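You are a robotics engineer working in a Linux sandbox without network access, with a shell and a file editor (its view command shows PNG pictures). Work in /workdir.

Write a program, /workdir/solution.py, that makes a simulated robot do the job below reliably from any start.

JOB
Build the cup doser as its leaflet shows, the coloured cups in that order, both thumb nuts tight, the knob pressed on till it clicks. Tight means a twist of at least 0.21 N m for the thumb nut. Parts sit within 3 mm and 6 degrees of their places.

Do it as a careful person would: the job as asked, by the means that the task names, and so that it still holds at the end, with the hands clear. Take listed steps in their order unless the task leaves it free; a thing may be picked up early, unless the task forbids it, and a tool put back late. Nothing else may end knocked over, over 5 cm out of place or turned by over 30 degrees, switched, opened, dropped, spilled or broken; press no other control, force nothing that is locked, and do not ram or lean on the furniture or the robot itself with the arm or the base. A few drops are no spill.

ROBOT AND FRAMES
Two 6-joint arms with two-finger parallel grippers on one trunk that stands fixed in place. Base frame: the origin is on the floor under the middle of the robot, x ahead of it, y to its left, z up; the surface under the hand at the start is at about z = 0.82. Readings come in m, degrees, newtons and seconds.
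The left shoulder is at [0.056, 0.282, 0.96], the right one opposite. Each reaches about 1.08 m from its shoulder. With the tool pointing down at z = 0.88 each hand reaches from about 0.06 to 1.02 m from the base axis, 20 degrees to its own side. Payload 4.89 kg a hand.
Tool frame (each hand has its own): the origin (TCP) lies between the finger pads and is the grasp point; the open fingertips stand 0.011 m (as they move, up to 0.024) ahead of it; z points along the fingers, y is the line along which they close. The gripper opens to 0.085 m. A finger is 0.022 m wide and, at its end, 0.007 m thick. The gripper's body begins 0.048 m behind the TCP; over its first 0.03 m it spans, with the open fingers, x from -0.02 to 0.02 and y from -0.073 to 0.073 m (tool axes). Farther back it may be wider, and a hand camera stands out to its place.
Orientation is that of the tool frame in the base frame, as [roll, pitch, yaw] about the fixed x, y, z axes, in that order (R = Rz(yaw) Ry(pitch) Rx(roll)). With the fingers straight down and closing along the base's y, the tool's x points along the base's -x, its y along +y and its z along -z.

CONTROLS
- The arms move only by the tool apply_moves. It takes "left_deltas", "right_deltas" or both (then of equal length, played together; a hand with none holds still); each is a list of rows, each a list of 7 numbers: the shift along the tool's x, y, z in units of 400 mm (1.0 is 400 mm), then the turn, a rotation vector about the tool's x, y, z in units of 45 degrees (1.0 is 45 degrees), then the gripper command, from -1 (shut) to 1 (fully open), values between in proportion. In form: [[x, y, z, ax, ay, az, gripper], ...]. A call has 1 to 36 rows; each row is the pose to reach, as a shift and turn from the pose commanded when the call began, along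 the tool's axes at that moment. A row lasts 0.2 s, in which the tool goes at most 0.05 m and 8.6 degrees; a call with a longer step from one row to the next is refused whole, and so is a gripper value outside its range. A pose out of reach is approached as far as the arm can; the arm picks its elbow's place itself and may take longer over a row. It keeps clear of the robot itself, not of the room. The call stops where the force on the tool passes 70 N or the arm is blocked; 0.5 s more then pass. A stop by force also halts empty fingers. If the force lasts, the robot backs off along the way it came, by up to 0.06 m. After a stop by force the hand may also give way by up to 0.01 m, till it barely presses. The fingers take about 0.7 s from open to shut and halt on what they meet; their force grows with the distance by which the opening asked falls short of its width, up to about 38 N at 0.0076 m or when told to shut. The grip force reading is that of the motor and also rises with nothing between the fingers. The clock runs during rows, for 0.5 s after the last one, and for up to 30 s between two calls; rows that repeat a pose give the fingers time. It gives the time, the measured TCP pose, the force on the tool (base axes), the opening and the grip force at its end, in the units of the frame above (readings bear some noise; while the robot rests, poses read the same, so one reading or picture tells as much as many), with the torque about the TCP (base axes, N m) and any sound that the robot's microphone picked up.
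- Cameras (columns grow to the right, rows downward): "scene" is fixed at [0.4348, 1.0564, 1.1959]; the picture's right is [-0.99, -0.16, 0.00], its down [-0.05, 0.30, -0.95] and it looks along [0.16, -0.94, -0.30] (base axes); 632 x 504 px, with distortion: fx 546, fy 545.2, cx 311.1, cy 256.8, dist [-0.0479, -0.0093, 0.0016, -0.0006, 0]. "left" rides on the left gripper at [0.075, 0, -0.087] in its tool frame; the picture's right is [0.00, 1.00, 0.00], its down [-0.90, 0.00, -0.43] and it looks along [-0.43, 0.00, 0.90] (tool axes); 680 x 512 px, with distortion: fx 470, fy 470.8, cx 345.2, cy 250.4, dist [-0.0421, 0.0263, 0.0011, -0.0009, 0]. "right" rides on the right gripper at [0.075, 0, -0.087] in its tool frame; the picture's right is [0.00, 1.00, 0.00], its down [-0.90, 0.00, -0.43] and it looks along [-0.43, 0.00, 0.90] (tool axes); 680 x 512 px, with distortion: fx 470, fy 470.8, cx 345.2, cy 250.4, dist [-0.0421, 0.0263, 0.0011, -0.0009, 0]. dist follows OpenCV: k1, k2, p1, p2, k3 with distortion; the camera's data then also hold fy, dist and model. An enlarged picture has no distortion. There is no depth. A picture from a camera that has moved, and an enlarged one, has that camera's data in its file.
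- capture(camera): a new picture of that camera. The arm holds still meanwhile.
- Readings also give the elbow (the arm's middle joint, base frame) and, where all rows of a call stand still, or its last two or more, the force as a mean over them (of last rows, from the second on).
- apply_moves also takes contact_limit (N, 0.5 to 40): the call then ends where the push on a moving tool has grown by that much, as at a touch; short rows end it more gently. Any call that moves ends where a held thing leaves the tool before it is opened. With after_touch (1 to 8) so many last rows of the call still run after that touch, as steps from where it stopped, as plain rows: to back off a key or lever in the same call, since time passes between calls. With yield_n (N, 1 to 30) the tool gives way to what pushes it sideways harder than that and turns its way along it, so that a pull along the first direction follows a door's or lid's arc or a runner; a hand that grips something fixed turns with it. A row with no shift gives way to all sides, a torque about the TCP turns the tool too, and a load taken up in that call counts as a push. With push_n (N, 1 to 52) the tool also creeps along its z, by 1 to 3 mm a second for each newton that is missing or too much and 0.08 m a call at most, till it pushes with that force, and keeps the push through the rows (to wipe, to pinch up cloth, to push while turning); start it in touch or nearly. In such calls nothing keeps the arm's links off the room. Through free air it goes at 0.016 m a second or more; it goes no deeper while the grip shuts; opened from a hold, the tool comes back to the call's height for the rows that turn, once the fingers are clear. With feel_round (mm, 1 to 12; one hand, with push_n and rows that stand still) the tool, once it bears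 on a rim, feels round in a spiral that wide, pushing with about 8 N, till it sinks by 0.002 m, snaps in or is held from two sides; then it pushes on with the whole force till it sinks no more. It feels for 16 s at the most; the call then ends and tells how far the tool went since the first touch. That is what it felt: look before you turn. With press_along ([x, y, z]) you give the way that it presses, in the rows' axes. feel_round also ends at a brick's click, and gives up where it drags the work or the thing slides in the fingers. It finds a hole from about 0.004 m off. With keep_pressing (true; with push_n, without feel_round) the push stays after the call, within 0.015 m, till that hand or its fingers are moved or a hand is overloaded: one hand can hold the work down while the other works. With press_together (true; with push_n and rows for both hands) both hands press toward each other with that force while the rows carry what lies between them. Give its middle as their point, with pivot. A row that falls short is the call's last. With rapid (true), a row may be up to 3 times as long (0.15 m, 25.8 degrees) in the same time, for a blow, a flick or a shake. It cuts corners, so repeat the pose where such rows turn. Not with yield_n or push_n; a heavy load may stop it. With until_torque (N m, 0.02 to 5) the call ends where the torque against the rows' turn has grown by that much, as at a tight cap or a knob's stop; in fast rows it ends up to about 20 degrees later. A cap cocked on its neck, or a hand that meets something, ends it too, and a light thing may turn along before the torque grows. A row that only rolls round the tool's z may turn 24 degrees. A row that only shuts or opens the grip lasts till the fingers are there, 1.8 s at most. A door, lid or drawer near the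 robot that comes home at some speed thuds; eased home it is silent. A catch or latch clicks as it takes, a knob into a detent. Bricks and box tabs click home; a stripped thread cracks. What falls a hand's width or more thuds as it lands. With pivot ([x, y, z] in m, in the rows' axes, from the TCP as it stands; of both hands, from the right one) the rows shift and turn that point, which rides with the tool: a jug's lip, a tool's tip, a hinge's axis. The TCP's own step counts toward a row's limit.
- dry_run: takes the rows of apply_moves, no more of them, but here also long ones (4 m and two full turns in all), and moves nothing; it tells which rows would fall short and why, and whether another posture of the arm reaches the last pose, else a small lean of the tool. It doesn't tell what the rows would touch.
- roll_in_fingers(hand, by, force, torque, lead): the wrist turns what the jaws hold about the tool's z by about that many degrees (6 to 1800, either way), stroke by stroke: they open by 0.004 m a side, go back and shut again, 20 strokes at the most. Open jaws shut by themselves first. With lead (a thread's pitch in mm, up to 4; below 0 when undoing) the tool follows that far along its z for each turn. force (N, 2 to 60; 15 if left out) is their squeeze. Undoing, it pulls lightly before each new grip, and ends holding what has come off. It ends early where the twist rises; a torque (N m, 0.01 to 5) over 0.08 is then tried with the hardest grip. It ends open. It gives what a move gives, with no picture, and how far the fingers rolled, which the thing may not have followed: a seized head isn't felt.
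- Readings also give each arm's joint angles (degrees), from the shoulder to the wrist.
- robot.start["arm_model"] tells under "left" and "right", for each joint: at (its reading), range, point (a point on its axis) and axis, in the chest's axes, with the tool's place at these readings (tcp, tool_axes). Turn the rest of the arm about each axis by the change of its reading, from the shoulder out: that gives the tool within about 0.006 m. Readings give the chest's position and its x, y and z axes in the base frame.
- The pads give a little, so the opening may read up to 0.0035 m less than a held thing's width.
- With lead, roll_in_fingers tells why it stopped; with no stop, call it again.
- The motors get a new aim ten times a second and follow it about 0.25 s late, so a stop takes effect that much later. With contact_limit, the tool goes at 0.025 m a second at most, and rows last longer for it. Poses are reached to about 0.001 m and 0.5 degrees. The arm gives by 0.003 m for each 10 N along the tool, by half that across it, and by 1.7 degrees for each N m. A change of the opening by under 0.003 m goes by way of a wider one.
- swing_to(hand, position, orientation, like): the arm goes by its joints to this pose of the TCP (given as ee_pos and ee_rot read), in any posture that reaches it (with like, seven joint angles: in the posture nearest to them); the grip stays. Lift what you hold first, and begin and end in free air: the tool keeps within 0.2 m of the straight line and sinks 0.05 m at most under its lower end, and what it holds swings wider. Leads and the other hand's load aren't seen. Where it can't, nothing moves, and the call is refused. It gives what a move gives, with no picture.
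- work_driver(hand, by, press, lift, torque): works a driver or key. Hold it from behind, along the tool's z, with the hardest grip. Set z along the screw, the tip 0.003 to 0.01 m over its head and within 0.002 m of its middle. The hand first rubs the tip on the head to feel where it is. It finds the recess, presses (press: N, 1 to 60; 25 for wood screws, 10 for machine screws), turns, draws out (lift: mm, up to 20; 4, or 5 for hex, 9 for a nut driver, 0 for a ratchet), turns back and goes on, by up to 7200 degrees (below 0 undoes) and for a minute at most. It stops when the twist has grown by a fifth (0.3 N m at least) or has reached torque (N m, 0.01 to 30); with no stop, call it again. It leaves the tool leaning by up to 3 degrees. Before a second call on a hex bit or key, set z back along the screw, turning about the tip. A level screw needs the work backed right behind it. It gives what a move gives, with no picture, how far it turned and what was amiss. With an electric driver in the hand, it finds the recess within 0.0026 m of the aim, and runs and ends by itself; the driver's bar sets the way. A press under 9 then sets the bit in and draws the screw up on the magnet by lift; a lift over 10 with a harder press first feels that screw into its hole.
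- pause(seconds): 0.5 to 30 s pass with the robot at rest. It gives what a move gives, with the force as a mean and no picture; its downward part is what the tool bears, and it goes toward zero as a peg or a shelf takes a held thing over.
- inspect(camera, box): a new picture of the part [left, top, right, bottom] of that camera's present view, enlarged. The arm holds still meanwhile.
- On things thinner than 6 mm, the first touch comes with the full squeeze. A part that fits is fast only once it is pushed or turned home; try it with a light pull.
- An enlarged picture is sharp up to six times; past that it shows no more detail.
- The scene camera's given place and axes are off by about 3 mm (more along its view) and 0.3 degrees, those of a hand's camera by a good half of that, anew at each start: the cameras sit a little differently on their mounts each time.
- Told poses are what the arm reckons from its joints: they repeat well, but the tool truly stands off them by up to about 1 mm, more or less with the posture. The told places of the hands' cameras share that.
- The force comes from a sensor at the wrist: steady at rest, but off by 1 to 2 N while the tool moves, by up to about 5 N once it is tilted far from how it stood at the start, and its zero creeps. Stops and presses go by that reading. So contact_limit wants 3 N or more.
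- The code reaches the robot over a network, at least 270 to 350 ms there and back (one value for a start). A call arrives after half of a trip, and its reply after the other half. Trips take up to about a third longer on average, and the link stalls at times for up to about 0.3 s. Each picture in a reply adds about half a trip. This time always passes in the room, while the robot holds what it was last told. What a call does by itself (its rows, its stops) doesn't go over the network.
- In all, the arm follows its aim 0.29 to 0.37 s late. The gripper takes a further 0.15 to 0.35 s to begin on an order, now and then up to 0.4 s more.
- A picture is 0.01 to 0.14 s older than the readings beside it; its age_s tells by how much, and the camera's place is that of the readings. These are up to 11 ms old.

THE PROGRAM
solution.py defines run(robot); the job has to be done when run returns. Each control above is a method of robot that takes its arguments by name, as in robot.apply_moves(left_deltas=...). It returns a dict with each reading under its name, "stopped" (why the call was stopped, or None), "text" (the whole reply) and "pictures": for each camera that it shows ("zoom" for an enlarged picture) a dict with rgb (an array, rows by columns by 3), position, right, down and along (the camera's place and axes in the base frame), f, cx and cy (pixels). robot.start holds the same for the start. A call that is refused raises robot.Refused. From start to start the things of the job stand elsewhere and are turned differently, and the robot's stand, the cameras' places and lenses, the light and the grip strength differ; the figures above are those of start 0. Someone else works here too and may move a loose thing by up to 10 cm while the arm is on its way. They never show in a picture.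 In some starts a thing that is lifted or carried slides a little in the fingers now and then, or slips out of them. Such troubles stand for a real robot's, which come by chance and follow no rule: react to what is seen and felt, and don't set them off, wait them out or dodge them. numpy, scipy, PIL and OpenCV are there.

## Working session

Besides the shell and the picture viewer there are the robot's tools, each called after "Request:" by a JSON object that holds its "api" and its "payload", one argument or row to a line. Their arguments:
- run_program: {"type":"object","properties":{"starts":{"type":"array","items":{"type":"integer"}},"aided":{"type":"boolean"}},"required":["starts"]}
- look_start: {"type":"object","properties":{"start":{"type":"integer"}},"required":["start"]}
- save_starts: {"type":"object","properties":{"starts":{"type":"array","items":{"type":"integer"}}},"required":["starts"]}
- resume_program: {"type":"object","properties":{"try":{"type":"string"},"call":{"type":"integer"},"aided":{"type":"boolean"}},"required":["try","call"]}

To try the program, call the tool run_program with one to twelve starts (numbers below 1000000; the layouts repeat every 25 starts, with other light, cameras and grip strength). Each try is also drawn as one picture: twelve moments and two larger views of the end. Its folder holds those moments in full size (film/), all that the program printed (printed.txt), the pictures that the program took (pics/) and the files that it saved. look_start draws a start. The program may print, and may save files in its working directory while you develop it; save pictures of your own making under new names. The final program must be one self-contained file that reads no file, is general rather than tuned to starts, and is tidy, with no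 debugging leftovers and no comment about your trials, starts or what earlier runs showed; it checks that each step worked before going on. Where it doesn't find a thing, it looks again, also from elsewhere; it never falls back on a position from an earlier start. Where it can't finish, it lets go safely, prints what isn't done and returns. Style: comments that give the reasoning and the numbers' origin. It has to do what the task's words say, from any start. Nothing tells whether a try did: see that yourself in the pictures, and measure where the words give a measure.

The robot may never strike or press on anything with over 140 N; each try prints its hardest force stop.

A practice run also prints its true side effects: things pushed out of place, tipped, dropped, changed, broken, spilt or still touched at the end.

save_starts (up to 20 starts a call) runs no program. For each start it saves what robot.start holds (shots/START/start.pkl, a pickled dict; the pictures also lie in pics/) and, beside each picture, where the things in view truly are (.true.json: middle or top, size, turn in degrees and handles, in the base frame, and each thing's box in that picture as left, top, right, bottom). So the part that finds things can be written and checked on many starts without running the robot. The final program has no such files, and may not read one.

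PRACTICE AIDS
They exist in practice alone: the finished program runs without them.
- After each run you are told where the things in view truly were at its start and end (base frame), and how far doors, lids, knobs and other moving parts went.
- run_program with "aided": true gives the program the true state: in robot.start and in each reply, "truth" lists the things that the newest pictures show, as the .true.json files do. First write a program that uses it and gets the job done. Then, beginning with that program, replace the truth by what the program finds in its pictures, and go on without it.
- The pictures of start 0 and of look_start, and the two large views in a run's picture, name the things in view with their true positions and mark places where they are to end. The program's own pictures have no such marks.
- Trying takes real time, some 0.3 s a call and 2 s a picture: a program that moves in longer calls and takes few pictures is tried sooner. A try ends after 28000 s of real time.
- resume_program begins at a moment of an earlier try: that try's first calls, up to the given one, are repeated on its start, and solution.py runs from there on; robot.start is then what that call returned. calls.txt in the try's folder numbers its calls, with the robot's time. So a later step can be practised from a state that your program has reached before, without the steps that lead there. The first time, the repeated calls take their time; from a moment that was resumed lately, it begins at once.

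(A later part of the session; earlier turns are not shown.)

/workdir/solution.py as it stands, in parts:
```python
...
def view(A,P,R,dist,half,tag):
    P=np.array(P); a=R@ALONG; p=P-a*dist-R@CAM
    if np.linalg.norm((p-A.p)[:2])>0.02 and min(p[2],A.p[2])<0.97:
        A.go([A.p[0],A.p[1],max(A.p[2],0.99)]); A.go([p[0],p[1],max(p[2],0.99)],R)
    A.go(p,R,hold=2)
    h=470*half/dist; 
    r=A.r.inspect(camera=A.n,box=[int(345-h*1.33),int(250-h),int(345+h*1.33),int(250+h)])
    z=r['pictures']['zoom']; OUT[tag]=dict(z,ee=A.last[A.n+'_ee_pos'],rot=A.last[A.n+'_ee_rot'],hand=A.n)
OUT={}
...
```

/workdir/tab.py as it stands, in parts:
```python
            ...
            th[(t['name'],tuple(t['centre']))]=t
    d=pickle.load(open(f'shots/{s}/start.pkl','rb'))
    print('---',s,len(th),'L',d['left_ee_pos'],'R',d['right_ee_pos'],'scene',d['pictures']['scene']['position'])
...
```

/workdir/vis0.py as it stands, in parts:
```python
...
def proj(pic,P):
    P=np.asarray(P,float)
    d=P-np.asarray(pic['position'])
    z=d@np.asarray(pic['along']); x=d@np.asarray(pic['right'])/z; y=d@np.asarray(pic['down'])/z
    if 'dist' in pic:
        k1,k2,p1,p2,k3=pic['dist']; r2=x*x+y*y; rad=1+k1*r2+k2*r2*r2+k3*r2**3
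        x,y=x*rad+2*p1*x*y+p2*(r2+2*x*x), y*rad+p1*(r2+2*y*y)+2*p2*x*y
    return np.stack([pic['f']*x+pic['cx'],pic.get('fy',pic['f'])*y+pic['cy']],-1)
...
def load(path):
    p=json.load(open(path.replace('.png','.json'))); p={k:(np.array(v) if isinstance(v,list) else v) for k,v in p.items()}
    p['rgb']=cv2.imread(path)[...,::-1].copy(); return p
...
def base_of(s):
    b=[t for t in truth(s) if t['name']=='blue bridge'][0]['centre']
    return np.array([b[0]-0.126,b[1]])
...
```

View /workdir/v/m.png

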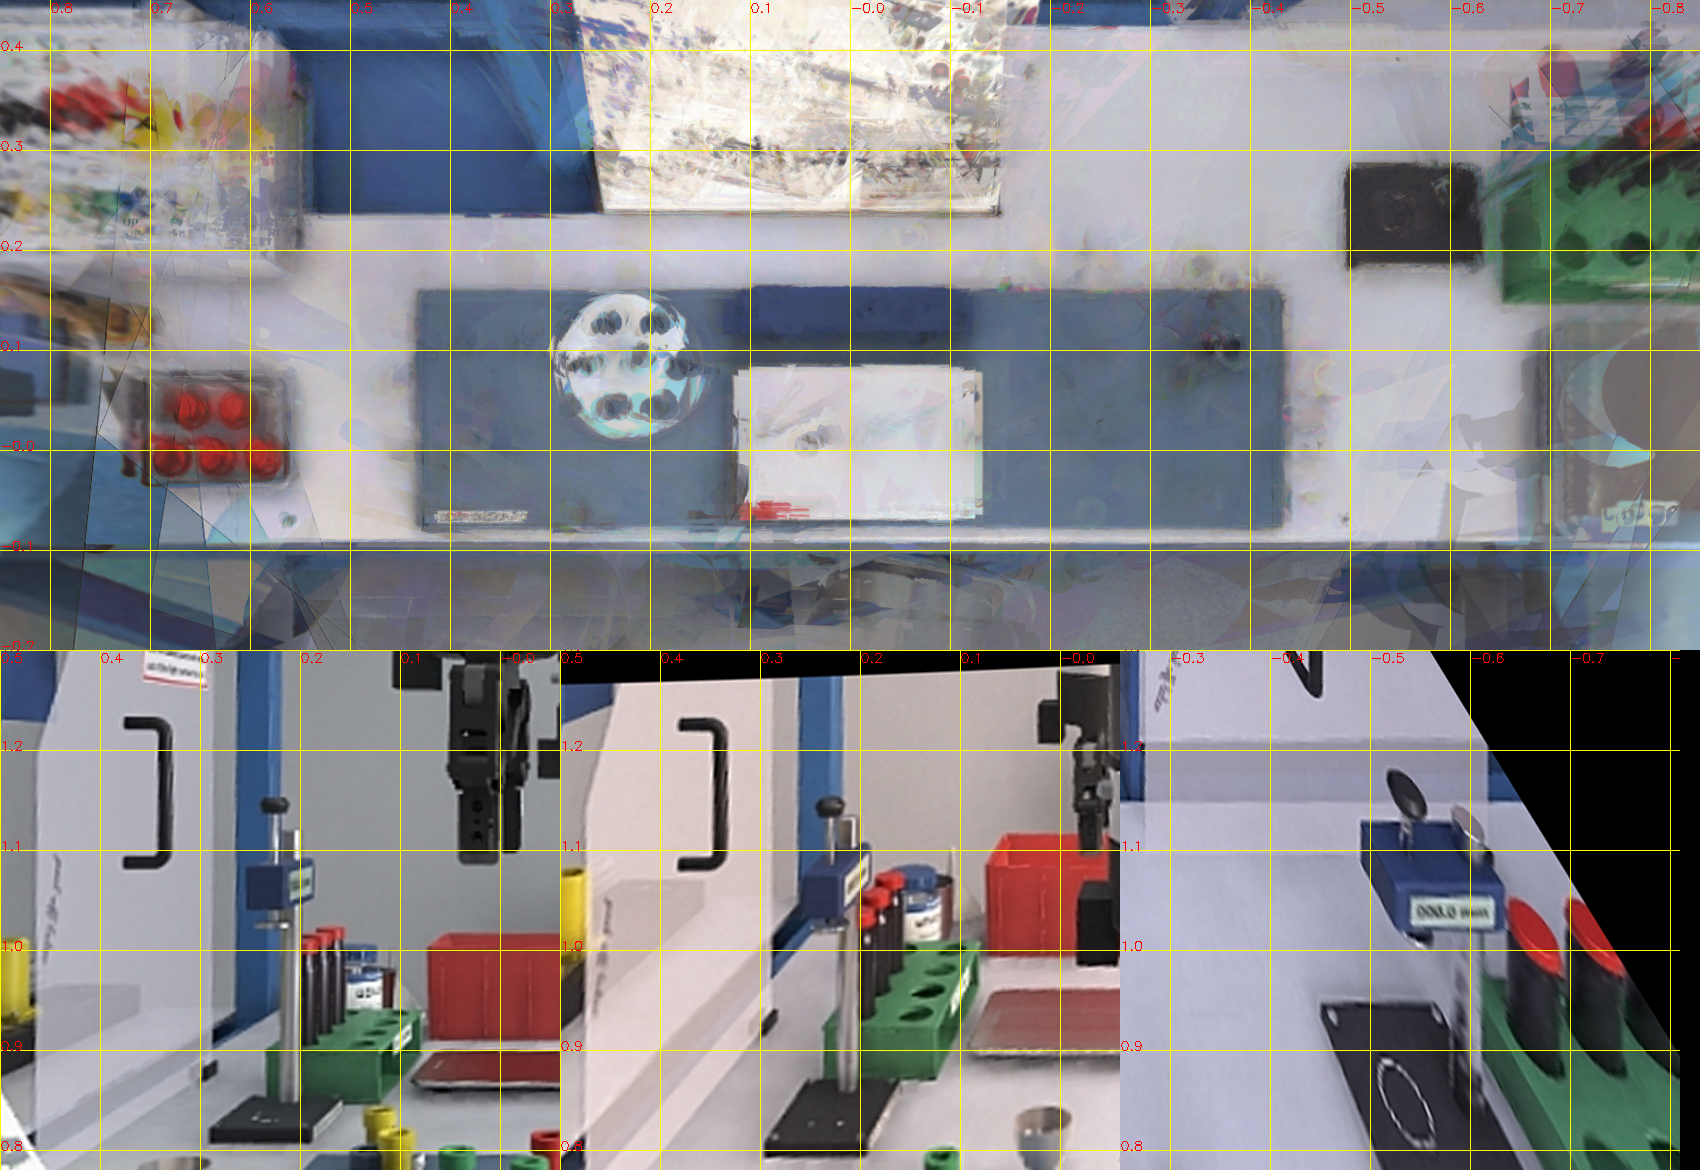

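```bash
mkdir -p /workdir/src; cd /workdir/src; cat > a_head.py <<'E'
"""Build the cup doser as its leaflet shows.

The hand cameras find everything by laying the known outlines of the parts over
their pictures. Each part is stood up if need be, gripped, measured again in the
fingers, lowered onto its place by feel and checked by eye before the next one.

Lengths are in metres and angles in degrees, but the shapes are written in
millimetres. A pose is a 4 x 4 matrix.
"""
import itertools

import cv2
import numpy as np
from scipy.spatial.transform import Rotation

MM = 0.001
UP = np.array([0.0, 0.0, 1.0])
DOWN = np.diag([-1.0, 1.0, -1.0])  # tool axes: fingers down, camera on the robot's side


class Trouble(Exception):
    """A step cannot be finished."""


# ---------------------------------------------------------------- geometry

def unit(v):
    return v / np.maximum(np.linalg.norm(v, axis=-1, keepdims=True), 1e-12)


def turn(axis, degrees):
    return Rotation.from_euler(axis, degrees, degrees=True).as_matrix()


def pose(position=(0, 0, 0), axes=None):
    T = np.eye(4)
    T[:3, 3] = position
    if axes is not None:
        T[:3, :3] = axes
    return T


def inverse(T):
    return pose(-T[:3, :3].T @ T[:3, 3], T[:3, :3].T)


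def carry(T, points):
    return np.asarray(points, float) @ T[:3, :3].T + T[:3, 3]


def shifted(T, by):
    return pose(T[:3, 3] + by, T[:3, :3])


def nudged(T, step, about):
    """T, shifted by step[:3] and turned by the rotation vector step[3:] about a point."""
    R = Rotation.from_rotvec(step[3:]).as_matrix()
    return pose(R @ (T[:3, 3] - about) + about + step[:3], R @ T[:3, :3])


def tool_axes(yaw, pitch=0.0, roll=0.0):
    """Pitch tips the tool about its closing line; above 0 the camera rises."""
    return Rotation.from_euler('xyz', [roll, pitch, yaw], degrees=True).as_matrix() @ DOWN


def tool_angles(T):
    return Rotation.from_matrix(T[:3, :3] @ DOWN).as_euler('xyz', degrees=True)[::-1]


def heading(T):
    return np.degrees(np.arctan2(T[1, 0], T[0, 0]))


def lean(T):
    """Angle between a part's axis and the vertical."""
    return np.degrees(np.arccos(np.clip(T[2, 2], -1, 1)))


def wrapped(angle, period=360.0):
    return (angle + period / 2) % period - period / 2


def apart(a, b):
    """Level distance between two points."""
    return float(np.hypot(a[0] - b[0], a[1] - b[1]))


def ring(radius, count):
    angles = np.arange(count) * 2 * np.pi / count
    return radius * np.column_stack([np.cos(angles), np.sin(angles), 0 * angles])


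def outside(beyond):
    """Signed distance from a body, given how far a point lies beyond each pair of its faces."""
    return np.linalg.norm(np.maximum(beyond, 0), axis=-1) + np.minimum(beyond.max(axis=-1), 0)


E
cat > b_shapes.py <<'E'
# ---------------------------------------------------------------- shapes

class Shape:
    """A body made of turned pieces and blocks, with the edges that show on it.

    turned: (x, y, [(radius, z), ...]) from the bottom up
    blocks: (x0, x1, y0, y1, z0, z1)
    wells:  (x, y, radius, z0, z1), hollows that one can look into
    rims:   (x, y, z, radius), circular edges
    frames: (x0, x1, y0, y1, z), rectangular edges
    """

    def __init__(self, name, turned=(), blocks=(), wells=(), rims=(), frames=()):
        self.name = name
        self.turned = [(np.array([x, y, 0]) * MM, np.array(side) * MM) for x, y, side in turned]
        self.blocks = np.reshape(blocks, (-1, 3, 2)) * MM
        self.wells = np.reshape(wells, (-1, 5)) * MM
        points, tangents = [np.zeros((0, 3))], [np.zeros((0, 3))]
        for x, y, z, radius in rims:
            spokes = ring(1.0, int(np.clip(3 * radius, 20, 90)))
            points.append((radius * spokes + [x, y, z]) * MM)
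            tangents.append(np.cross(UP, spokes))
        for x0, x1, y0, y1, z in frames:
            corners = np.array([[x0, y0, z], [x1, y0, z], [x1, y1, z], [x0, y1, z]]) * MM
            for a, b in zip(corners, np.roll(corners, 1, axis=0)):
                line = self._line(a, b, 5 * MM)
                points.append(line[0])
                tangents.append(line[1])
        self.creases = np.vstack(points), np.vstack(tangents)
        hull = [ring(r, 24) + at + z * UP for at, side in self.turned for r, z in side]
        hull += [np.array(list(itertools.product(*block))) for block in self.blocks]
        self.hull = np.vstack(hull)
        self.middle = (self.hull.min(axis=0) + self.hull.max(axis=0)) / 2
        self.size = np.linalg.norm(self.hull - self.middle, axis=1).max()
        self.height = self.hull[:, 2].max()

    @staticmethod
    def _line(a, b, pitch):
        count = max(2, int(np.linalg.norm(b - a) / pitch))
        share = (np.arange(count)[:, None] + 0.5) / count
        return a + share * (b - a), np.tile(unit(b - a), (count, 1))

    def edges(self, eye):
        """Points on the edges that an eye (in the shape's axes) sees, and their directions."""
        lines = [self.creases]
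        for at, side in self.turned:
            to_eye = eye - at
            off_axis, bearing = np.hypot(*to_eye[:2]), np.arctan2(to_eye[1], to_eye[0])
            for (r0, z0), (r1, z1) in zip(side, side[1:]):
                # The sight grazes a cone where the cone, drawn on to the eye's height,
                # is touched by a tangent from the eye.
                radius = r0 + (r1 - r0) * (to_eye[2] - z0) / max(z1 - z0, 1e-9)
                if z1 - z0 < 3 * MM or abs(radius) > 0.9 * off_axis:
                    continue
                for sign in (-1, 1):
                    angle = bearing + sign * np.arccos(radius / off_axis)
                    spoke = np.array([np.cos(angle), np.sin(angle), 0])
                    # Seen nearly end-on, a flank is short and earns fewer points.
                    pitch = 1.6 * MM * np.linalg.norm(to_eye) / off_axis
                    lines.append(self._line(at + r0 * spoke + z0 * UP, at + r1 * spoke + z1 * UP, pitch))
        points, tangents = (np.vstack(column) for column in zip(*lines))
        seen = ~self.hides(points, eye)
        return points[seen], tangents[seen]

    def hides(self, points, eye):
        """Which points have this body between them and the eye?"""
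        steps = np.geomspace(0.6 * MM, 0.11, 44)[:, None]
        p = points[:, None] + steps * unit(eye - points)[:, None]
        x, y, z = np.moveaxis(p, -1, 0)
        skin = 0.25 * MM  # so that a body does not hide its own edges
        solid = np.zeros(z.shape, bool)
        for at, side in self.turned:
            radius = np.minimum(*(np.interp(z + dz, side[:, 1], side[:, 0], 0, 0) for dz in (-skin, skin)))
            solid |= np.hypot(x - at[0], y - at[1]) < radius - skin
        for block in self.blocks:
            solid |= ((p > block[:, 0] + skin) & (p < block[:, 1] - skin)).all(axis=-1)
        for x0, y0, radius, z0, z1 in self.wells:
            solid &= (np.hypot(x - x0, y - y0) > radius) | (z < z0) | (z > z1)
        return solid.any(axis=1)

    def distance(self, points):
        """Signed distance of points (in the shape's axes) from the body, wells filled in."""
        found = [outside(np.abs(points - block.mean(axis=1)) - np.ptp(block, axis=1) / 2)
                 for block in self.blocks]
        z = points[..., 2]
        for at, side in self.turned:
            off_axis = np.hypot(points[..., 0] - at[0], points[..., 1] - at[1])
            for (r0, z0), (r1, z1) in zip(side, side[1:]):
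                if z1 > z0:
                    slant = (z1 - z0) / np.hypot(z1 - z0, r1 - r0)
                    radial = (off_axis - np.interp(z, [z0, z1], [r0, r1])) * slant
                    found.append(outside(np.stack([radial, np.maximum(z0 - z, z - z1)], axis=-1)))
        return np.min(found, axis=0)


class Kind(Shape):
    """A loose part of the kit. Its origin is the middle of its underside.

    colour:    what it looks like, a key of colour_likeness
    width:     across the place where it is gripped
    band:      between which heights it has that width
    fingertip: how far up the part the fingertips of an upright grip end
    lying:     the lean of its axis when it lies on its side
    period:    after how many degrees about its axis it looks the same (0: it is round)
    two_ended: it may go in either way up
    """

    def __init__(self, name, colour, width, band, fingertip, lying=90, period=0, two_ended=False, **body):
        super().__init__(name, **body)
        self.colour, self.lying, self.period, self.two_ended = colour, lying, period, two_ended
        self.width, self.band, self.fingertip = width * MM, np.array(band) * MM, fingertip * MM


class Thing:
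    """A shape at a pose; the pose is None while its place is not known."""

    def __init__(self, shape, T=None):
        self.shape, self.T = shape, T

    @property
    def middle(self):
        return carry(self.T, self.shape.middle)


# The sizes were measured in enlarged pictures of the hand cameras.
POST_Y, POST_TOP, CUP_CIRCLE = 105, 75, 48
CUP_HOLES = [(CUP_CIRCLE * np.cos(a), CUP_CIRCLE * np.sin(a)) for a in np.radians(30 + 60 * np.arange(6))]

# The base's origin is the foot of the spindle; x points to the leaflet, y to the red stripe.
STRIPE = (-70.5, -60.5, 45, 117.5, 0)
OUTLET = (0, CUP_CIRCLE, 0, 11.4)
BASE = Shape(
    'base', blocks=[(-74, 74, -125, 125, -16, 0)],
    turned=[(0, 0, [(6, 0), (6, POST_TOP - 1.5), (4.5, POST_TOP)])]
    + [(0, y, [(4, 0), (4, POST_TOP - 1), (3, POST_TOP)]) for y in (-POST_Y, POST_Y)],
    rims=[OUTLET, (0, 0, POST_TOP, 4.5), (0, 0, POST_TOP - 1.5, 6)]
    + [(0, y, POST_TOP, 3) for y in (-POST_Y, POST_Y)],
    frames=[STRIPE, (-73.7, 73.7, -124.7, 124.7, -0.6)])

COLLAR = Kind(
    'collar', 'brass', 30, (0, 18), 8, two_ended=True,
    turned=[(0, 0, [(15, 0), (15, 18)])],
    rims=[(0, 0, z, r) for z in (0.2, 17.8) for r in (14.8, 6.7)])
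WHEEL = Kind(
    'wheel', 'white', 28, (8, 31), 12, period=60,
    turned=[(0, 0, [(72, 0), (72, 8), (14, 8), (14, 31)])],
    wells=[(x, y, 12.85, 0, 8) for x, y in CUP_HOLES],
    rims=[(0, 0, 8, 72), (0, 0, 0, 72), (0, 0, 30.8, 13.9), (0, 0, 30.8, 6.6)]
    + [(x, y, 8, 12.85) for x, y in CUP_HOLES])
CUP = {colour: Kind(
    colour + ' cup', colour, 31, (26, 40), 28.5, lying=83,
    turned=[(0, 0, [(12.5, 0), (12.5, 26), (15.5, 26), (15.5, 40)])],
    wells=[(0, 0, bore + 1.5, 37, 40)],
    rims=[(0, 0, 0.2, 12.3), (0, 0, 26, 15.5), (0, 0, 39.8, 15.35), (0, 0, 38, bore), (0, 0, 0, bore)])
    for colour, bore in (('red', 10.1), ('yellow', 8.6), ('green', 7.1))}
SPACER = Kind(
    'spacer', 'black', 20, (0, 51), 28, two_ended=True,
    turned=[(0, 0, [(10, 0), (10, 51)])],
    rims=[(0, 0, z, r) for z in (0.2, 50.8) for r in (9.85, 4.9)])
BRIDGE = Kind(
    'bridge', 'navy', 42, (0, 8), -4, period=360,
    blocks=[(-21, 21, -122, 122, 0, 8)], frames=[(-21, 21, -122, 122, z) for z in (0, 8)],
    rims=[(0, -POST_Y, 8, 4.55), (0, POST_Y, 8, 4.55), (0, 0, 8, 6.6), (0, -CUP_CIRCLE, 8, 10.4)])
NUT = Kind(
    'thumb nut', 'metal', 29.5, (4, 16), 3.5,
    turned=[(0, 0, [(9, 0), (9, 4), (14.7, 4), (14.7, 16)])],
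    rims=[(0, 0, 0.2, 8.9), (0, 0, 4.2, 14.5), (0, 0, 15.8, 14.5), (0, 0, 15.8, 4.5), (0, 0, 0.2, 4.5)])
KNOB = Kind(
    'knob', 'red', 26, (0, 18), 4,
    turned=[(0, 0, [(13, 0), (13, 18), (11.5, 20.5), (6, 22)])],
    rims=[(0, 0, 0.2, 12.9), (0, 0, 0.2, 6.4), (0, 0, 19, 12.6)])
THROAT = Kind(
    'feed throat', 'metal', 54, (42, 64), 45, lying=69,
    turned=[(0, 0, [(10, 0), (10, 14), (15, 14), (15, 20), (27, 42), (27, 64)])],
    wells=[(0, 0, 26, 41, 64)],
    rims=[(0, 0, 0, 10), (0, 0, 14, 15), (0, 0, 42, 25.7), (0, 0, 64, 26), (0, 0, 64, 27.1)])

# The workplace round the base, in the base's axes.
BENCH_Z, BOARD_Z = -26, -16
BOARD_X, BOARD_Y = (-82, 158), (-430, 430)
GROUND = Shape('bench', blocks=[
    (-95, 420, -1000, 1000, -150, BENCH_Z),
    (*BOARD_X, *BOARD_Y, -40, BOARD_Z)])
FIXTURES = Shape('fixtures', blocks=[
    (98, 154, -76, -64, BOARD_Z, -4), (98, 154, 64, 76, BOARD_Z, -4),  # rests of the bridge
    (280, 420, 200, 340, BENCH_Z, 900),    # pillar
    (350, 420, -900, 200, 180, 900),       # guard door and its handle
    (175, 420, 545, 900, BENCH_Z, 130),    # control box
    (-40, 80, 555, 720, BENCH_Z, 10),      # tray of caps
    (175, 290, -635, -485, BENCH_Z, 0),    # foot of the height gauge
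    (190, 270, -635, -505, 0, 320),        # its column and head
    (140, 420, -1000, -635, BENCH_Z, 190),  # rack of tubes
    (-90, 140, -1000, -665, BENCH_Z, 30)],  # scales
    turned=[(106, y, [(4.5, BOARD_Z), (4.5, -2)]) for y in (330, 380)]  # pegs on the board
    + [(106, -370, [(17, BOARD_Z), (17, 0)])])                          # socket for the throat
LEAFLET = Shape('leaflet', blocks=[(0, 310, -155, 260, -100, 0)])
LEAFLET_POSE = pose(np.array([236, 0, BENCH_Z + 4]) * MM, turn('y', -60))


E
cat > c_vision.py <<'E'
# ---------------------------------------------------------------- pictures

def fingertip(gap):
    """How far the fingertips stand ahead of the TCP: 11 mm when open, 24 mm at most, on 57 mm links."""
    return (np.sqrt(57.15 ** 2 - (gap / MM / 2 - 5.9) ** 2) - 32.95) * MM


class Picture:
    """One picture of a hand camera, with the state of that hand."""

    def __init__(self, shot, arm):
        self.arm, self.tool, self.gap = arm, arm.T, arm.gap
        self.rgb = shot['rgb']
        axes = np.column_stack([shot['right'], shot['down'], shot['along']])
        self.told = pose(shot['position'], Rotation.from_matrix(axes).as_matrix())
        self.focal = np.array([shot['f'], shot.get('fy', shot['f'])])
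        self.centre = np.array([shot['cx'], shot['cy']])
        self.lens = shot.get('dist', np.zeros(5))
        # On a log scale an edge counts by its contrast, whatever the light; the 25 damps grain.
        self.tone = cv2.GaussianBlur(np.log(self.rgb.astype(np.float32) + 25), (0, 0), 0.9)
        self.slopes = [cv2.Sobel(self.tone, cv2.CV_32F, dx, 1 - dx, scale=0.125) for dx in (1, 0)]
        # Most of a picture is plain, so its median slope is the grain.
        self.faint = 0.006 + 3 * float(np.median(np.linalg.norm(self.slopes[0], axis=-1)))
        self.fingers = np.zeros(self.rgb.shape[:2], np.uint8)
        tip, inner = fingertip(self.gap), self.gap / 2 - 0.5 * MM
        for side in (-1, 1):
            corners = [(x * half, side * (inner + y * thick), z) for x in (-1, 1) for y in (0, 1)
                       for half, thick, z in ((0.0125, 0.009, tip + 0.0015), (0.014, 0.018, tip - 0.03),
                                              (0.021, 0.04, tip - 0.05))]
            self.fingers |= self.covered_by(carry(self.tool, corners))
        self.cache = {}

    @property
    def camera(self):
        return self.told @ self.arm.mount

    @property
    def eye(self):
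        return self.camera[:3, 3]

    def project(self, points):
        p = carry(inverse(self.camera), points)
        # Far outside the picture the lens formula folds back; the clip keeps such points out.
        x, y = np.moveaxis(np.clip(p[..., :2] / np.maximum(p[..., 2:], 0.005), -1.3, 1.3), -1, 0)
        k1, k2, p1, p2, k3 = self.lens
        r2 = x * x + y * y
        radial = 1 + r2 * (k1 + r2 * (k2 + r2 * k3))
        bent = [x * radial + 2 * p1 * x * y + p2 * (r2 + 2 * x * x),
                y * radial + p1 * (r2 + 2 * y * y) + 2 * p2 * x * y]
        return np.stack(bent, axis=-1) * self.focal + self.centre

    def scale(self, point):
        """Pixels to the metre at a point."""
        return self.focal[0] / max(carry(inverse(self.camera), point)[2], 0.02)

    @staticmethod
    def sample(image, pixels, beyond=0):
        pixels = np.atleast_2d(pixels).astype(np.float32)
        flat = pixels if pixels.ndim == 3 else pixels[None]
        values = cv2.remap(image, flat, None, cv2.INTER_LINEAR, borderValue=(beyond,) * 3)
        return values if pixels.ndim == 3 else values[0]

    def covered_by(self, points):
        mask = np.zeros(self.rgb.shape[:2], np.uint8)
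        outline = cv2.convexHull(np.round(self.project(points) * 8).astype(np.int32))
        return cv2.fillConvexPoly(mask, outline, 1, shift=3)

    def shows(self, points):
        """Which points lie in the picture and not behind a finger?"""
        pixels = self.project(points)
        inside = ((pixels > 3) & (pixels < np.array(self.rgb.shape[1::-1]) - 4)).all(axis=-1)
        between = np.abs(carry(inverse(self.tool), points)[..., 1]) < self.gap / 2 + 0.5 * MM
        return inside & (between | (self.sample(self.fingers, pixels) == 0))

    def flat(self, image, frame, xs, ys):
        """The image laid on the plane z = 0 of a frame: rows along x, columns along y."""
        points = carry(frame, np.stack(np.meshgrid(xs, ys, [0.0], indexing='ij'), axis=-1)[:, :, 0])
        return self.sample(image, self.project(points)), self.shows(points)


def outline(picture, thing, others=()):
    """Points and directions of those edges of a thing that the picture should show."""
    points, tangents = thing.shape.edges(carry(inverse(thing.T), picture.eye))
    points, tangents = carry(thing.T, points), tangents @ thing.T[:3, :3].T
    seen = picture.shows(points)
    sight = unit(picture.eye - thing.middle)
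    for other in others:
        to_other = other.middle - thing.middle
        if other is thing or np.linalg.norm(np.cross(to_other, sight)) > other.shape.size + thing.shape.size:
            continue
        if seen.any():
            back = inverse(other.T)
            seen[seen] = ~other.shape.hides(carry(back, points[seen]), carry(back, picture.eye))
    return points[seen], tangents[seen]


def find_edges(picture, points, tangents, reach):
    """Look across each expected edge, up to reach either way, for the real one.

    Gives the direction of the search, how far along it the edge lies, and its
    clearness from 0 to 1.
    """
    across = unit(np.cross(tangents, points - picture.eye))
    pixels = picture.project(points)
    stride = (picture.project(points + 0.1 * MM * across) - pixels) / (0.1 * MM)
    scale = np.maximum(np.linalg.norm(stride, axis=1), 1.0)
    dx, dy = (stride / scale[:, None]).T[:, :, None, None]
    span = max(reach * np.median(scale), 1.2)
    steps = np.arange(-np.ceil(2 * span) - 1, np.ceil(2 * span) + 2) / 2
    path = pixels[:, None] + steps[:, None] * (stride / scale[:, None])[:, None]
    gx, gy = (picture.sample(slope, path) for slope in picture.slopes)
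    strength = np.linalg.norm(gx * dx + gy * dy, axis=-1)
    skew = np.linalg.norm(gy * dx - gx * dy, axis=-1)
    left, mid, right = strength[:, :-2], strength[:, 1:-1], strength[:, 2:]
    true = np.maximum(mid - 1.5 * skew[:, 1:-1], 0) * ((mid >= left) & (mid > right))
    merit = np.sqrt(true) * np.exp(-(steps[1:-1] / span) ** 2)
    best = np.arange(len(points)), merit.argmax(axis=1)
    bend = np.minimum(left[best] - 2 * mid[best] + right[best], -1e-9)
    offset = steps[1:-1][best[1]] + np.clip(0.25 * (left[best] - right[best]) / bend, -0.25, 0.25)
    return across, offset / scale, true[best] ** 2 / (true[best] ** 2 + picture.faint ** 2)


def edge_equations(picture, thing, others, reach):
    """Points, search directions, misses and weights of a thing's edges in a picture."""
    points, tangents = outline(picture, thing, others)
    if len(points) < 4:
        return np.zeros((0, 3)), np.zeros((0, 3)), np.zeros(0), np.zeros(0)
    across, miss, clear = find_edges(picture, points, tangents, reach)
    pixel = 1 / picture.scale(thing.middle)
    # Neighbouring points err together, so each counts as good to a pixel and 0.3 mm only.
    weight = clear / (1 + (miss / max(0.4 * reach, 0.5 * pixel)) ** 2) / (pixel ** 2 + (0.3 * MM) ** 2)
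    return points, across, miss, weight


def fit(thing, pictures, slack, axes=np.eye(3), others=(), reach=3 * MM):
    """Move a thing till its edges lie on those in the pictures.

    slack tells how far it may be off along (mm) and about (degrees) the given axes.
    """
    spread = np.concatenate([np.multiply(slack[:3], MM), np.radians(slack[3:])])
    frame = np.kron(np.eye(2), axes)
    prior = frame @ np.diag(1 / np.maximum(spread, 1e-6) ** 2) @ frame.T
    moved = np.zeros(6)
    for width in np.geomspace(reach, 0.5 * MM, 6).tolist() + [0.5 * MM]:
        normal, pull, middle = prior.copy(), -prior @ moved, thing.middle
        for picture in pictures:
            points, across, miss, weight = edge_equations(picture, thing, others, width)
            rows = np.hstack([across, np.cross(points - middle, across)])
            normal += rows.T @ (rows * weight[:, None])
            pull += rows.T @ (miss * weight)
        step = np.linalg.solve(normal, pull)
        moved += step
        thing.T = nudged(thing.T, step, middle)
    return thing


def calibrate(arm, base, pictures):
    """Find how the camera really sits on the hand, from views of the base from several sides."""
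    # The mount is good to about 1.7 mm and 0.17 degrees; the base stands level.
    spread = np.concatenate([[0.02] * 3, np.radians([0.05, 0.05, 5]), [0.002] * 3, np.radians([0.2] * 3)])
    prior, moved = np.diag(1 / spread ** 2), np.zeros(12)
    for width in np.geomspace(5 * MM, 0.6 * MM, 8):
        normal, pull, middle = prior.copy(), -prior @ moved, base.middle
        for picture in pictures:
            points, across, miss, weight = edge_equations(picture, base, (), width)
            axes = picture.camera[:3, :3]
            rows = np.hstack([across, np.cross(points - middle, across),
                              -across @ axes, -np.cross(points - picture.eye, across) @ axes])
            normal += rows.T @ (rows * weight[:, None])
            pull += rows.T @ (miss * weight)
        step = np.linalg.solve(normal, pull)
        moved += step
        base.T = nudged(base.T, step[:6], middle)
        arm.mount = arm.mount @ nudged(np.eye(4), step[6:], np.zeros(3))


def edge_share(thing, pictures, others=()):
    """The share of a thing's expected edges that the pictures show, and their number per picture."""
    clearness, views = [np.zeros(0)], 0
    for picture in pictures:
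        points, tangents = outline(picture, thing, others)
        if len(points) >= 12:
            _, miss, clear = find_edges(picture, points, tangents, 0.7 * MM)
            tolerance = 0.5 * MM + 0.6 / picture.scale(thing.middle)
            clearness.append(clear * np.exp(-(miss / tolerance) ** 4))
            views += 1
    clearness = np.concatenate(clearness)
    return (clearness.mean(), len(clearness) / views) if views else (0.0, 0)


def spot_base(picture, height):
    """The pose at which the white plate with its black outlet and red stripe matches best."""
    pitch, half = 2 * MM, 70
    frame = pose([picture.eye[0] + 0.2, picture.eye[1], height])
    xs, ys = np.arange(-190, 190) * pitch, np.arange(-230, 230) * pitch
    view, seen = picture.flat(picture.tone, frame, xs, ys)
    view[~seen] = np.median(view[seen], axis=0)
    best = -1, None
    for yaw in range(-30, 31, 3):
        offsets = np.arange(-half, half + 1) * pitch / MM
        grid = np.stack(np.meshgrid(offsets, offsets, indexing='ij'), axis=-1)
        x, y = np.moveaxis(grid @ turn('z', yaw)[:2, :2], -1, 0)
        look = np.zeros(x.shape + (3,), np.float32)
        look[(np.abs(x) < 74) & (np.abs(y) < 125)] = 1
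        look[np.hypot(x - OUTLET[0], y - OUTLET[1]) < OUTLET[3]] = -1
        look[(x > STRIPE[0]) & (x < STRIPE[1]) & (y > STRIPE[2]) & (y < STRIPE[3])] = (1, -1, -1)
        mask = ((np.abs(x) < 80) & (np.abs(y) < 131)).astype(np.uint8)
        match = np.nan_to_num(cv2.matchTemplate(view, look, cv2.TM_CCOEFF_NORMED, mask=mask), posinf=0)
        _, value, _, (column, row) = cv2.minMaxLoc(match)
        if value > best[0]:
            best = value, frame @ pose([xs[row + half], ys[column + half], 0], turn('z', yaw))
    return best[1]


E
cat > d_arm.py <<'E'
# ---------------------------------------------------------------- arms

OPEN = 0.085
CAMERA = np.array([0.075, 0, -0.087])      # in the tool's axes
CAMERA_ALONG = np.array([-0.431, 0, 0.902])


class Arm:
    """One arm with its gripper and camera."""

    def __init__(self, robot, name):
        self.robot, self.name = robot, name
        self.side = 1 if name == 'left' else -1
        self.mount = np.eye(4)  # the camera's true pose in its told one
        self.opening = OPEN     # as ordered
        self.note(robot.start)
        # Link lengths, from the points that the robot's model gives on the joints' axes.
        model = robot.start['arm_model'][name]
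        point, across = np.array(model['point']), np.array(model['axis'][1])
        self.shoulder = point[0] + robot.start['chest position']
        self.offset = (point[6] - point[0]) @ across
        self.upper, self.fore, self.wrist = (
            np.linalg.norm(np.cross(point[j] - point[i], across)) for i, j in ((1, 3), (3, 4), (4, 5)))
        self.hand = (model['tcp'] - point[5]) @ np.array(model['tool_axes'][2])
        self.hand_limit = model['range'][6][1]

    def note(self, reply):
        self.reply = reply
        self.T = pose(reply[self.name + '_ee_pos'], turn('xyz', reply[self.name + '_ee_rot']))
        self.gap = min(reply[self.name + '_finger_gap'], OPEN)
        self.force = np.array(reply[self.name + '_ft_force'])
        return reply

    def links(self, poses):
        """For tool poses: which are in easy reach, and where the elbow and the wrist's joints lie."""
        along = poses[:, :3, 2]
        wrist = poses[:, :3, 3] - self.hand * along
        out = wrist - self.shoulder
        level = np.maximum(np.hypot(out[:, 0], out[:, 1]), 0.2)
        swing = np.arctan2(out[:, 1], out[:, 0]) - np.arcsin(self.offset / level)
        ahead = np.column_stack([np.cos(swing), np.sin(swing), 0 * swing])
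        across = np.cross(UP, ahead)
        link = np.cross(along, across)
        knuckle = wrist - self.wrist * unit(link)
        span = knuckle - self.offset * across - self.shoulder
        length = np.linalg.norm(span, axis=1, keepdims=True)
        foot = (length ** 2 + self.upper ** 2 - self.fore ** 2) / (2 * length)
        rise = np.sqrt(np.maximum(self.upper ** 2 - foot ** 2, 0))
        elbow = self.shoulder + foot * unit(span) + rise * np.cross(unit(span), across)
        # The last joint reads 0 with the camera on the side of the wrist's link. It has to get
        # to its angle without passing its limit as the yaw goes there from 0.
        roll = np.degrees(np.arctan2(np.sum(np.cross(poses[:, :3, 0], unit(link)) * along, axis=1),
                                     -np.sum(poses[:, :3, 0] * unit(link), axis=1)))
        plain = np.degrees(swing - np.arctan2(-poses[:, 0, 1], poses[:, 1, 1]))
        roll = plain + wrapped(roll - plain)
        easy = ((length[:, 0] < self.upper + self.fore - 0.008) & (length[:, 0] > 0.25)
                & (np.linalg.norm(link, axis=1) > 0.38) & (np.abs(roll) < self.hand_limit - 8))
        return easy, elbow, knuckle - self.offset * across, knuckle, wrist

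    def reaches(self, *poses):
        return bool(self.links(np.array(poses))[0].all())

    def row(self, T, origin):
        step = inverse(origin) @ T
        spin = Rotation.from_matrix(step[:3, :3]).as_rotvec(degrees=True)
        return [*(step[:3, 3] / 0.4).tolist(), *(spin / 45).tolist(), 2 * float(self.opening) / OPEN - 1]

    def play(self, rows, **options):
        return self.note(self.robot.apply_moves(**{self.name + '_deltas': rows}, **options))

    def move(self, *stations, pace=0.04, **options):
        """Go through poses, at most pace a row. Tells whether nothing stopped the move."""
        path = way_through([self.T, *stations], pace)
        path += [path[-1]] * (1 if options else 2)  # the arm follows 0.3 s late
        origin = self.T
        while path:
            # A call takes 36 rows, and a rotation vector must stay under half a turn.
            count = next((i for i, T in enumerate(path[:36]) if np.trace(origin[:3, :3].T @ T[:3, :3]) < -0.7), 36)
            if self.play([self.row(T, origin) for T in path[:count]], **options)['stopped']:
                return False
            origin, path = path[:count][-1], path[count:]
        return True

    def grip(self, opening):
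        """Order an opening and wait for the fingers."""
        self.opening = min(opening, OPEN)
        return self.play([self.row(self.T, self.T)] * 3)

    def look(self, at=None, radius=None):
        """A picture; given a ball, an enlarged one of just that."""
        if at is None:
            return Picture(self.robot.capture(camera=self.name)['pictures'][self.name], self)
        lens = self.robot.start['pictures'][self.name]
        rows, columns = lens['rgb'].shape[:2]
        p = carry(inverse(self.T), at) - CAMERA
        depth = max(p @ CAMERA_ALONG, 0.03)
        middle = np.array([p[1], p @ np.cross(CAMERA_ALONG, [0, 1, 0])]) * lens['f'] / depth
        size = np.array([columns, rows])
        half = size / 2 * np.clip(2 * radius * lens['f'] / depth / rows, 0.2, 1)
        middle = np.clip(middle + [lens['cx'], lens['cy']], half, size - half)
        box = np.concatenate([middle - half, middle + half]).round().astype(int).tolist()
        return Picture(self.robot.inspect(camera=self.name, box=box)['pictures']['zoom'], self)


def way_through(stations, pace):
    """Poses, one a row, that start and end gently. The yaw never passes through 180 degrees."""
    states = np.array([[*T[:3, 3], *tool_angles(T)] for T in stations])
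    steps = np.diff(states, axis=0)
    # A row may turn by 8.6 degrees.
    rows = np.maximum(np.linalg.norm(steps[:, :3], axis=1) / pace, np.abs(steps[:, 3:]).sum(axis=1) / 7.5)
    marks = np.concatenate([[0], np.cumsum(rows + 1e-6)])
    speeds = np.ones(int(marks[-1]) + 2)
    speeds[[0, -1]] = 0.5
    times = np.cumsum(speeds) / speeds.sum() * marks[-1]
    path = np.column_stack([np.interp(times, marks, column) for column in states.T])
    return [pose(state[:3], tool_axes(*state[3:])) for state in path]


def viewpoint(target, distance, yaw, pitch):
    """The tool pose from which the camera looks straight at a target."""
    axes = tool_axes(yaw, pitch)
    return pose(target - axes @ (CAMERA + distance * CAMERA_ALONG), axes)


E
cat > ../p3.py <<'E'
import pickle
REC=[]
_init=Picture.__init__
def _rec(self,shot,arm):
    _init(self,shot,arm); REC.append(dict(shot=shot,hand=arm.name,T=arm.T,gap=arm.gap,tag=TAG[0]))
Picture.__init__=_rec
TAG=['']
def run(robot):
    L,R=Arm(robot,'left'),Arm(robot,'right')
    park=lambda a:pose([0.38,a.side*0.5,1.18],tool_axes(0))
    R.move(park(R))
    L.move(pose([0.5,0.12,1.2],tool_axes(0)))
    TAG[0]='find'; p=L.look()
    base=Thing(BASE,spot_base(p,0.846)); print('spot',base.T[:3,3].round(4),heading(base.T))
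    fit(base,[p],(10,10,3,.05,.05,5),reach=6*MM); print('fit',base.T[:3,3].round(4),round(heading(base.T),2),edge_share(base,[p]))
    for a in (L,R):
        pics=[]; TAG[0]='cal'
        for yaw,pitch,dist in ((0,20,0.3),(-80,0,0.27),(0,-15,0.25),(80,0,0.27)):
            a.move(viewpoint(carry(base.T,[0,0,0.02]),dist,yaw*a.side,pitch)); pics.append(a.look())
        b=Thing(BASE,base.T); calibrate(a,b,pics)
        print(a.name,(b.T[:3,3]*1e3).round(2),round(heading(b.T),2),'mount',(a.mount[:3,3]*1e3).round(2),Rotation.from_matrix(a.mount[:3,:3]).as_rotvec(degrees=True).round(2),[round(edge_share(b,[q])[0],2) for q in pics])
        TAG[0]='survey'
        a.move(shifted(a.T,[0,0,0.1]))
        for k,y in enumerate((0.05,0.18,0.31,0.44)):
            T=viewpoint(carry(base.T,[0.075,a.side*y,-0.02]),0.40,0,(20,8)[k%2])
            if not a.reaches(T): print('far',k)
            a.move(T); a.look()
        a.move(park(a))
    pickle.dump(REC,open('rec.pkl','wb'))
E
cd ..; cat src/[a-d]_*.py > core.py; cat core.py p3.py > solution.py; python3 - <<'E'
import pickle,time
from core import *
from vis0 import base_of
class Rb: pass
for s in (0,1,5):
    r=Rb(); r.start=pickle.load(open(f'shots/{s}/start.pkl','rb'))
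    for n in ('left','right'):
        a=Arm(r,n); print(a.shoulder,a.offset,a.upper,a.fore,a.wrist,a.hand,[x.round(3) for x in a.links(a.T[None])],r.start[n+'_elbow'])
    a=Arm(r,'left'); t=time.time(); p=Picture(r.start['pictures']['left'],a); b=Thing(BASE,spot_base(p,0.846)); print(b.T[:3,3],time.time()-t)
    fit(b,[p],(10,10,3,.05,.05,5),reach=6*MM); print(b.T[:3,3],heading(b.T),base_of(s),edge_share(b,[p]),p.faint,time.time()-t)
E
```

```text
Traceback (most recent call last):
  File "<stdin>", line 8, in <module>
numpy._core._exceptions._UFuncOutputCastingError: Cannot cast ufunc 'multiply' output from dtype('float64') to dtype('bool') with casting rule 'same_kind'
```

```bash
cd /workdir; python3 - <<'E'
import pickle,time
from core import *
from vis0 import base_of
class Rb: pass
for s in (0,1,5):
    r=Rb(); r.start=pickle.load(open(f'shots/{s}/start.pkl','rb'))
    for n in ('left','right'):
        a=Arm(r,n)
        if s==0: print(a.shoulder,a.offset,a.upper,a.fore,a.wrist,a.hand,[(x*1.0).round(3) for x in a.links(a.T[None])],r.start[n+'_elbow'])
    a=Arm(r,'left'); t=time.time(); p=Picture(r.start['pictures']['left'],a); b=Thing(BASE,spot_base(p,0.846)); print(b.T[:3,3],time.time()-t)
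    fit(b,[p],(10,10,3,.05,.05,5),reach=6*MM); print(b.T[:3,3],heading(b.T),base_of(s),edge_share(b,[p]),p.faint,time.time()-t)
E
```

```text
[0.0602 0.4201 0.96  ] -0.13393107999999998 0.4250105356594587 0.39192197385186567 8.850000000002953e-06 0.24196764 [array([1.]), array([[0.157, 0.417, 1.374]]), array([[0.548, 0.406, 1.393]]), array([[0.544, 0.272, 1.393]]), array([[0.544, 0.272, 1.393]])] [0.056, 0.4128, 1.3851]
[ 0.0602 -0.4199  0.96  ] 0.13410284999999997 0.42494285455579905 0.39197709988554047 3.296999999999675e-05 0.2420378 [array([1.]), array([[ 0.151, -0.407,  1.375]]), array([[ 0.536, -0.35 ,  1.336]]), array([[ 0.517, -0.217,  1.336]]), array([[ 0.517, -0.217,  1.336]])] [0.052, -0.4138, 1.3851]
[0.6198 0.1888 0.846 ] 0.9685957431793213
[0.62059807 0.18909918 0.8468409 ] -0.0035808679045619706 [0.62 0.19] (np.float64(0.5804124143414812), 416.0) 0.017132618878036736 0.9929752349853516
[0.7165 0.1879 0.846 ] 0.9103364944458008
[0.71610386 0.18758445 0.84707228] 0.22943607478689726 [0.72 0.19] (np.float64(0.6929639118640357), 454.0) 0.025114080816507338 0.9382827281951904
[0.6679 0.0891 0.846 ] 0.8967640399932861
[0.66678644 0.09098931 0.85111502] 0.25369106444796247 [0.67 0.09] (np.float64(0.7468018306728277), 426.0) 0.01644445764273405 0.9224369525909424
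```

```bash
cd /workdir; python3 - <<'E'
s=open('src/d_arm.py').read()
s=s.replace("""        self.upper, self.fore, self.wrist = (
            np.linalg.norm(np.cross(point[j] - point[i], across)) for i, j in ((1, 3), (3, 4), (4, 5)))
""","""        self.upper, self.fore = (np.linalg.norm(np.cross(point[j] - point[i], across)) for i, j in ((1, 3), (3, 4)))
        self.wrist = abs((point[6] - point[5]) @ model['axis'][5])
""")
open('src/d_arm.py','w').write(s)
E
cat src/[a-d]_*.py > core.py; cat core.py p3.py > solution.py
```

```text
(no output)
```

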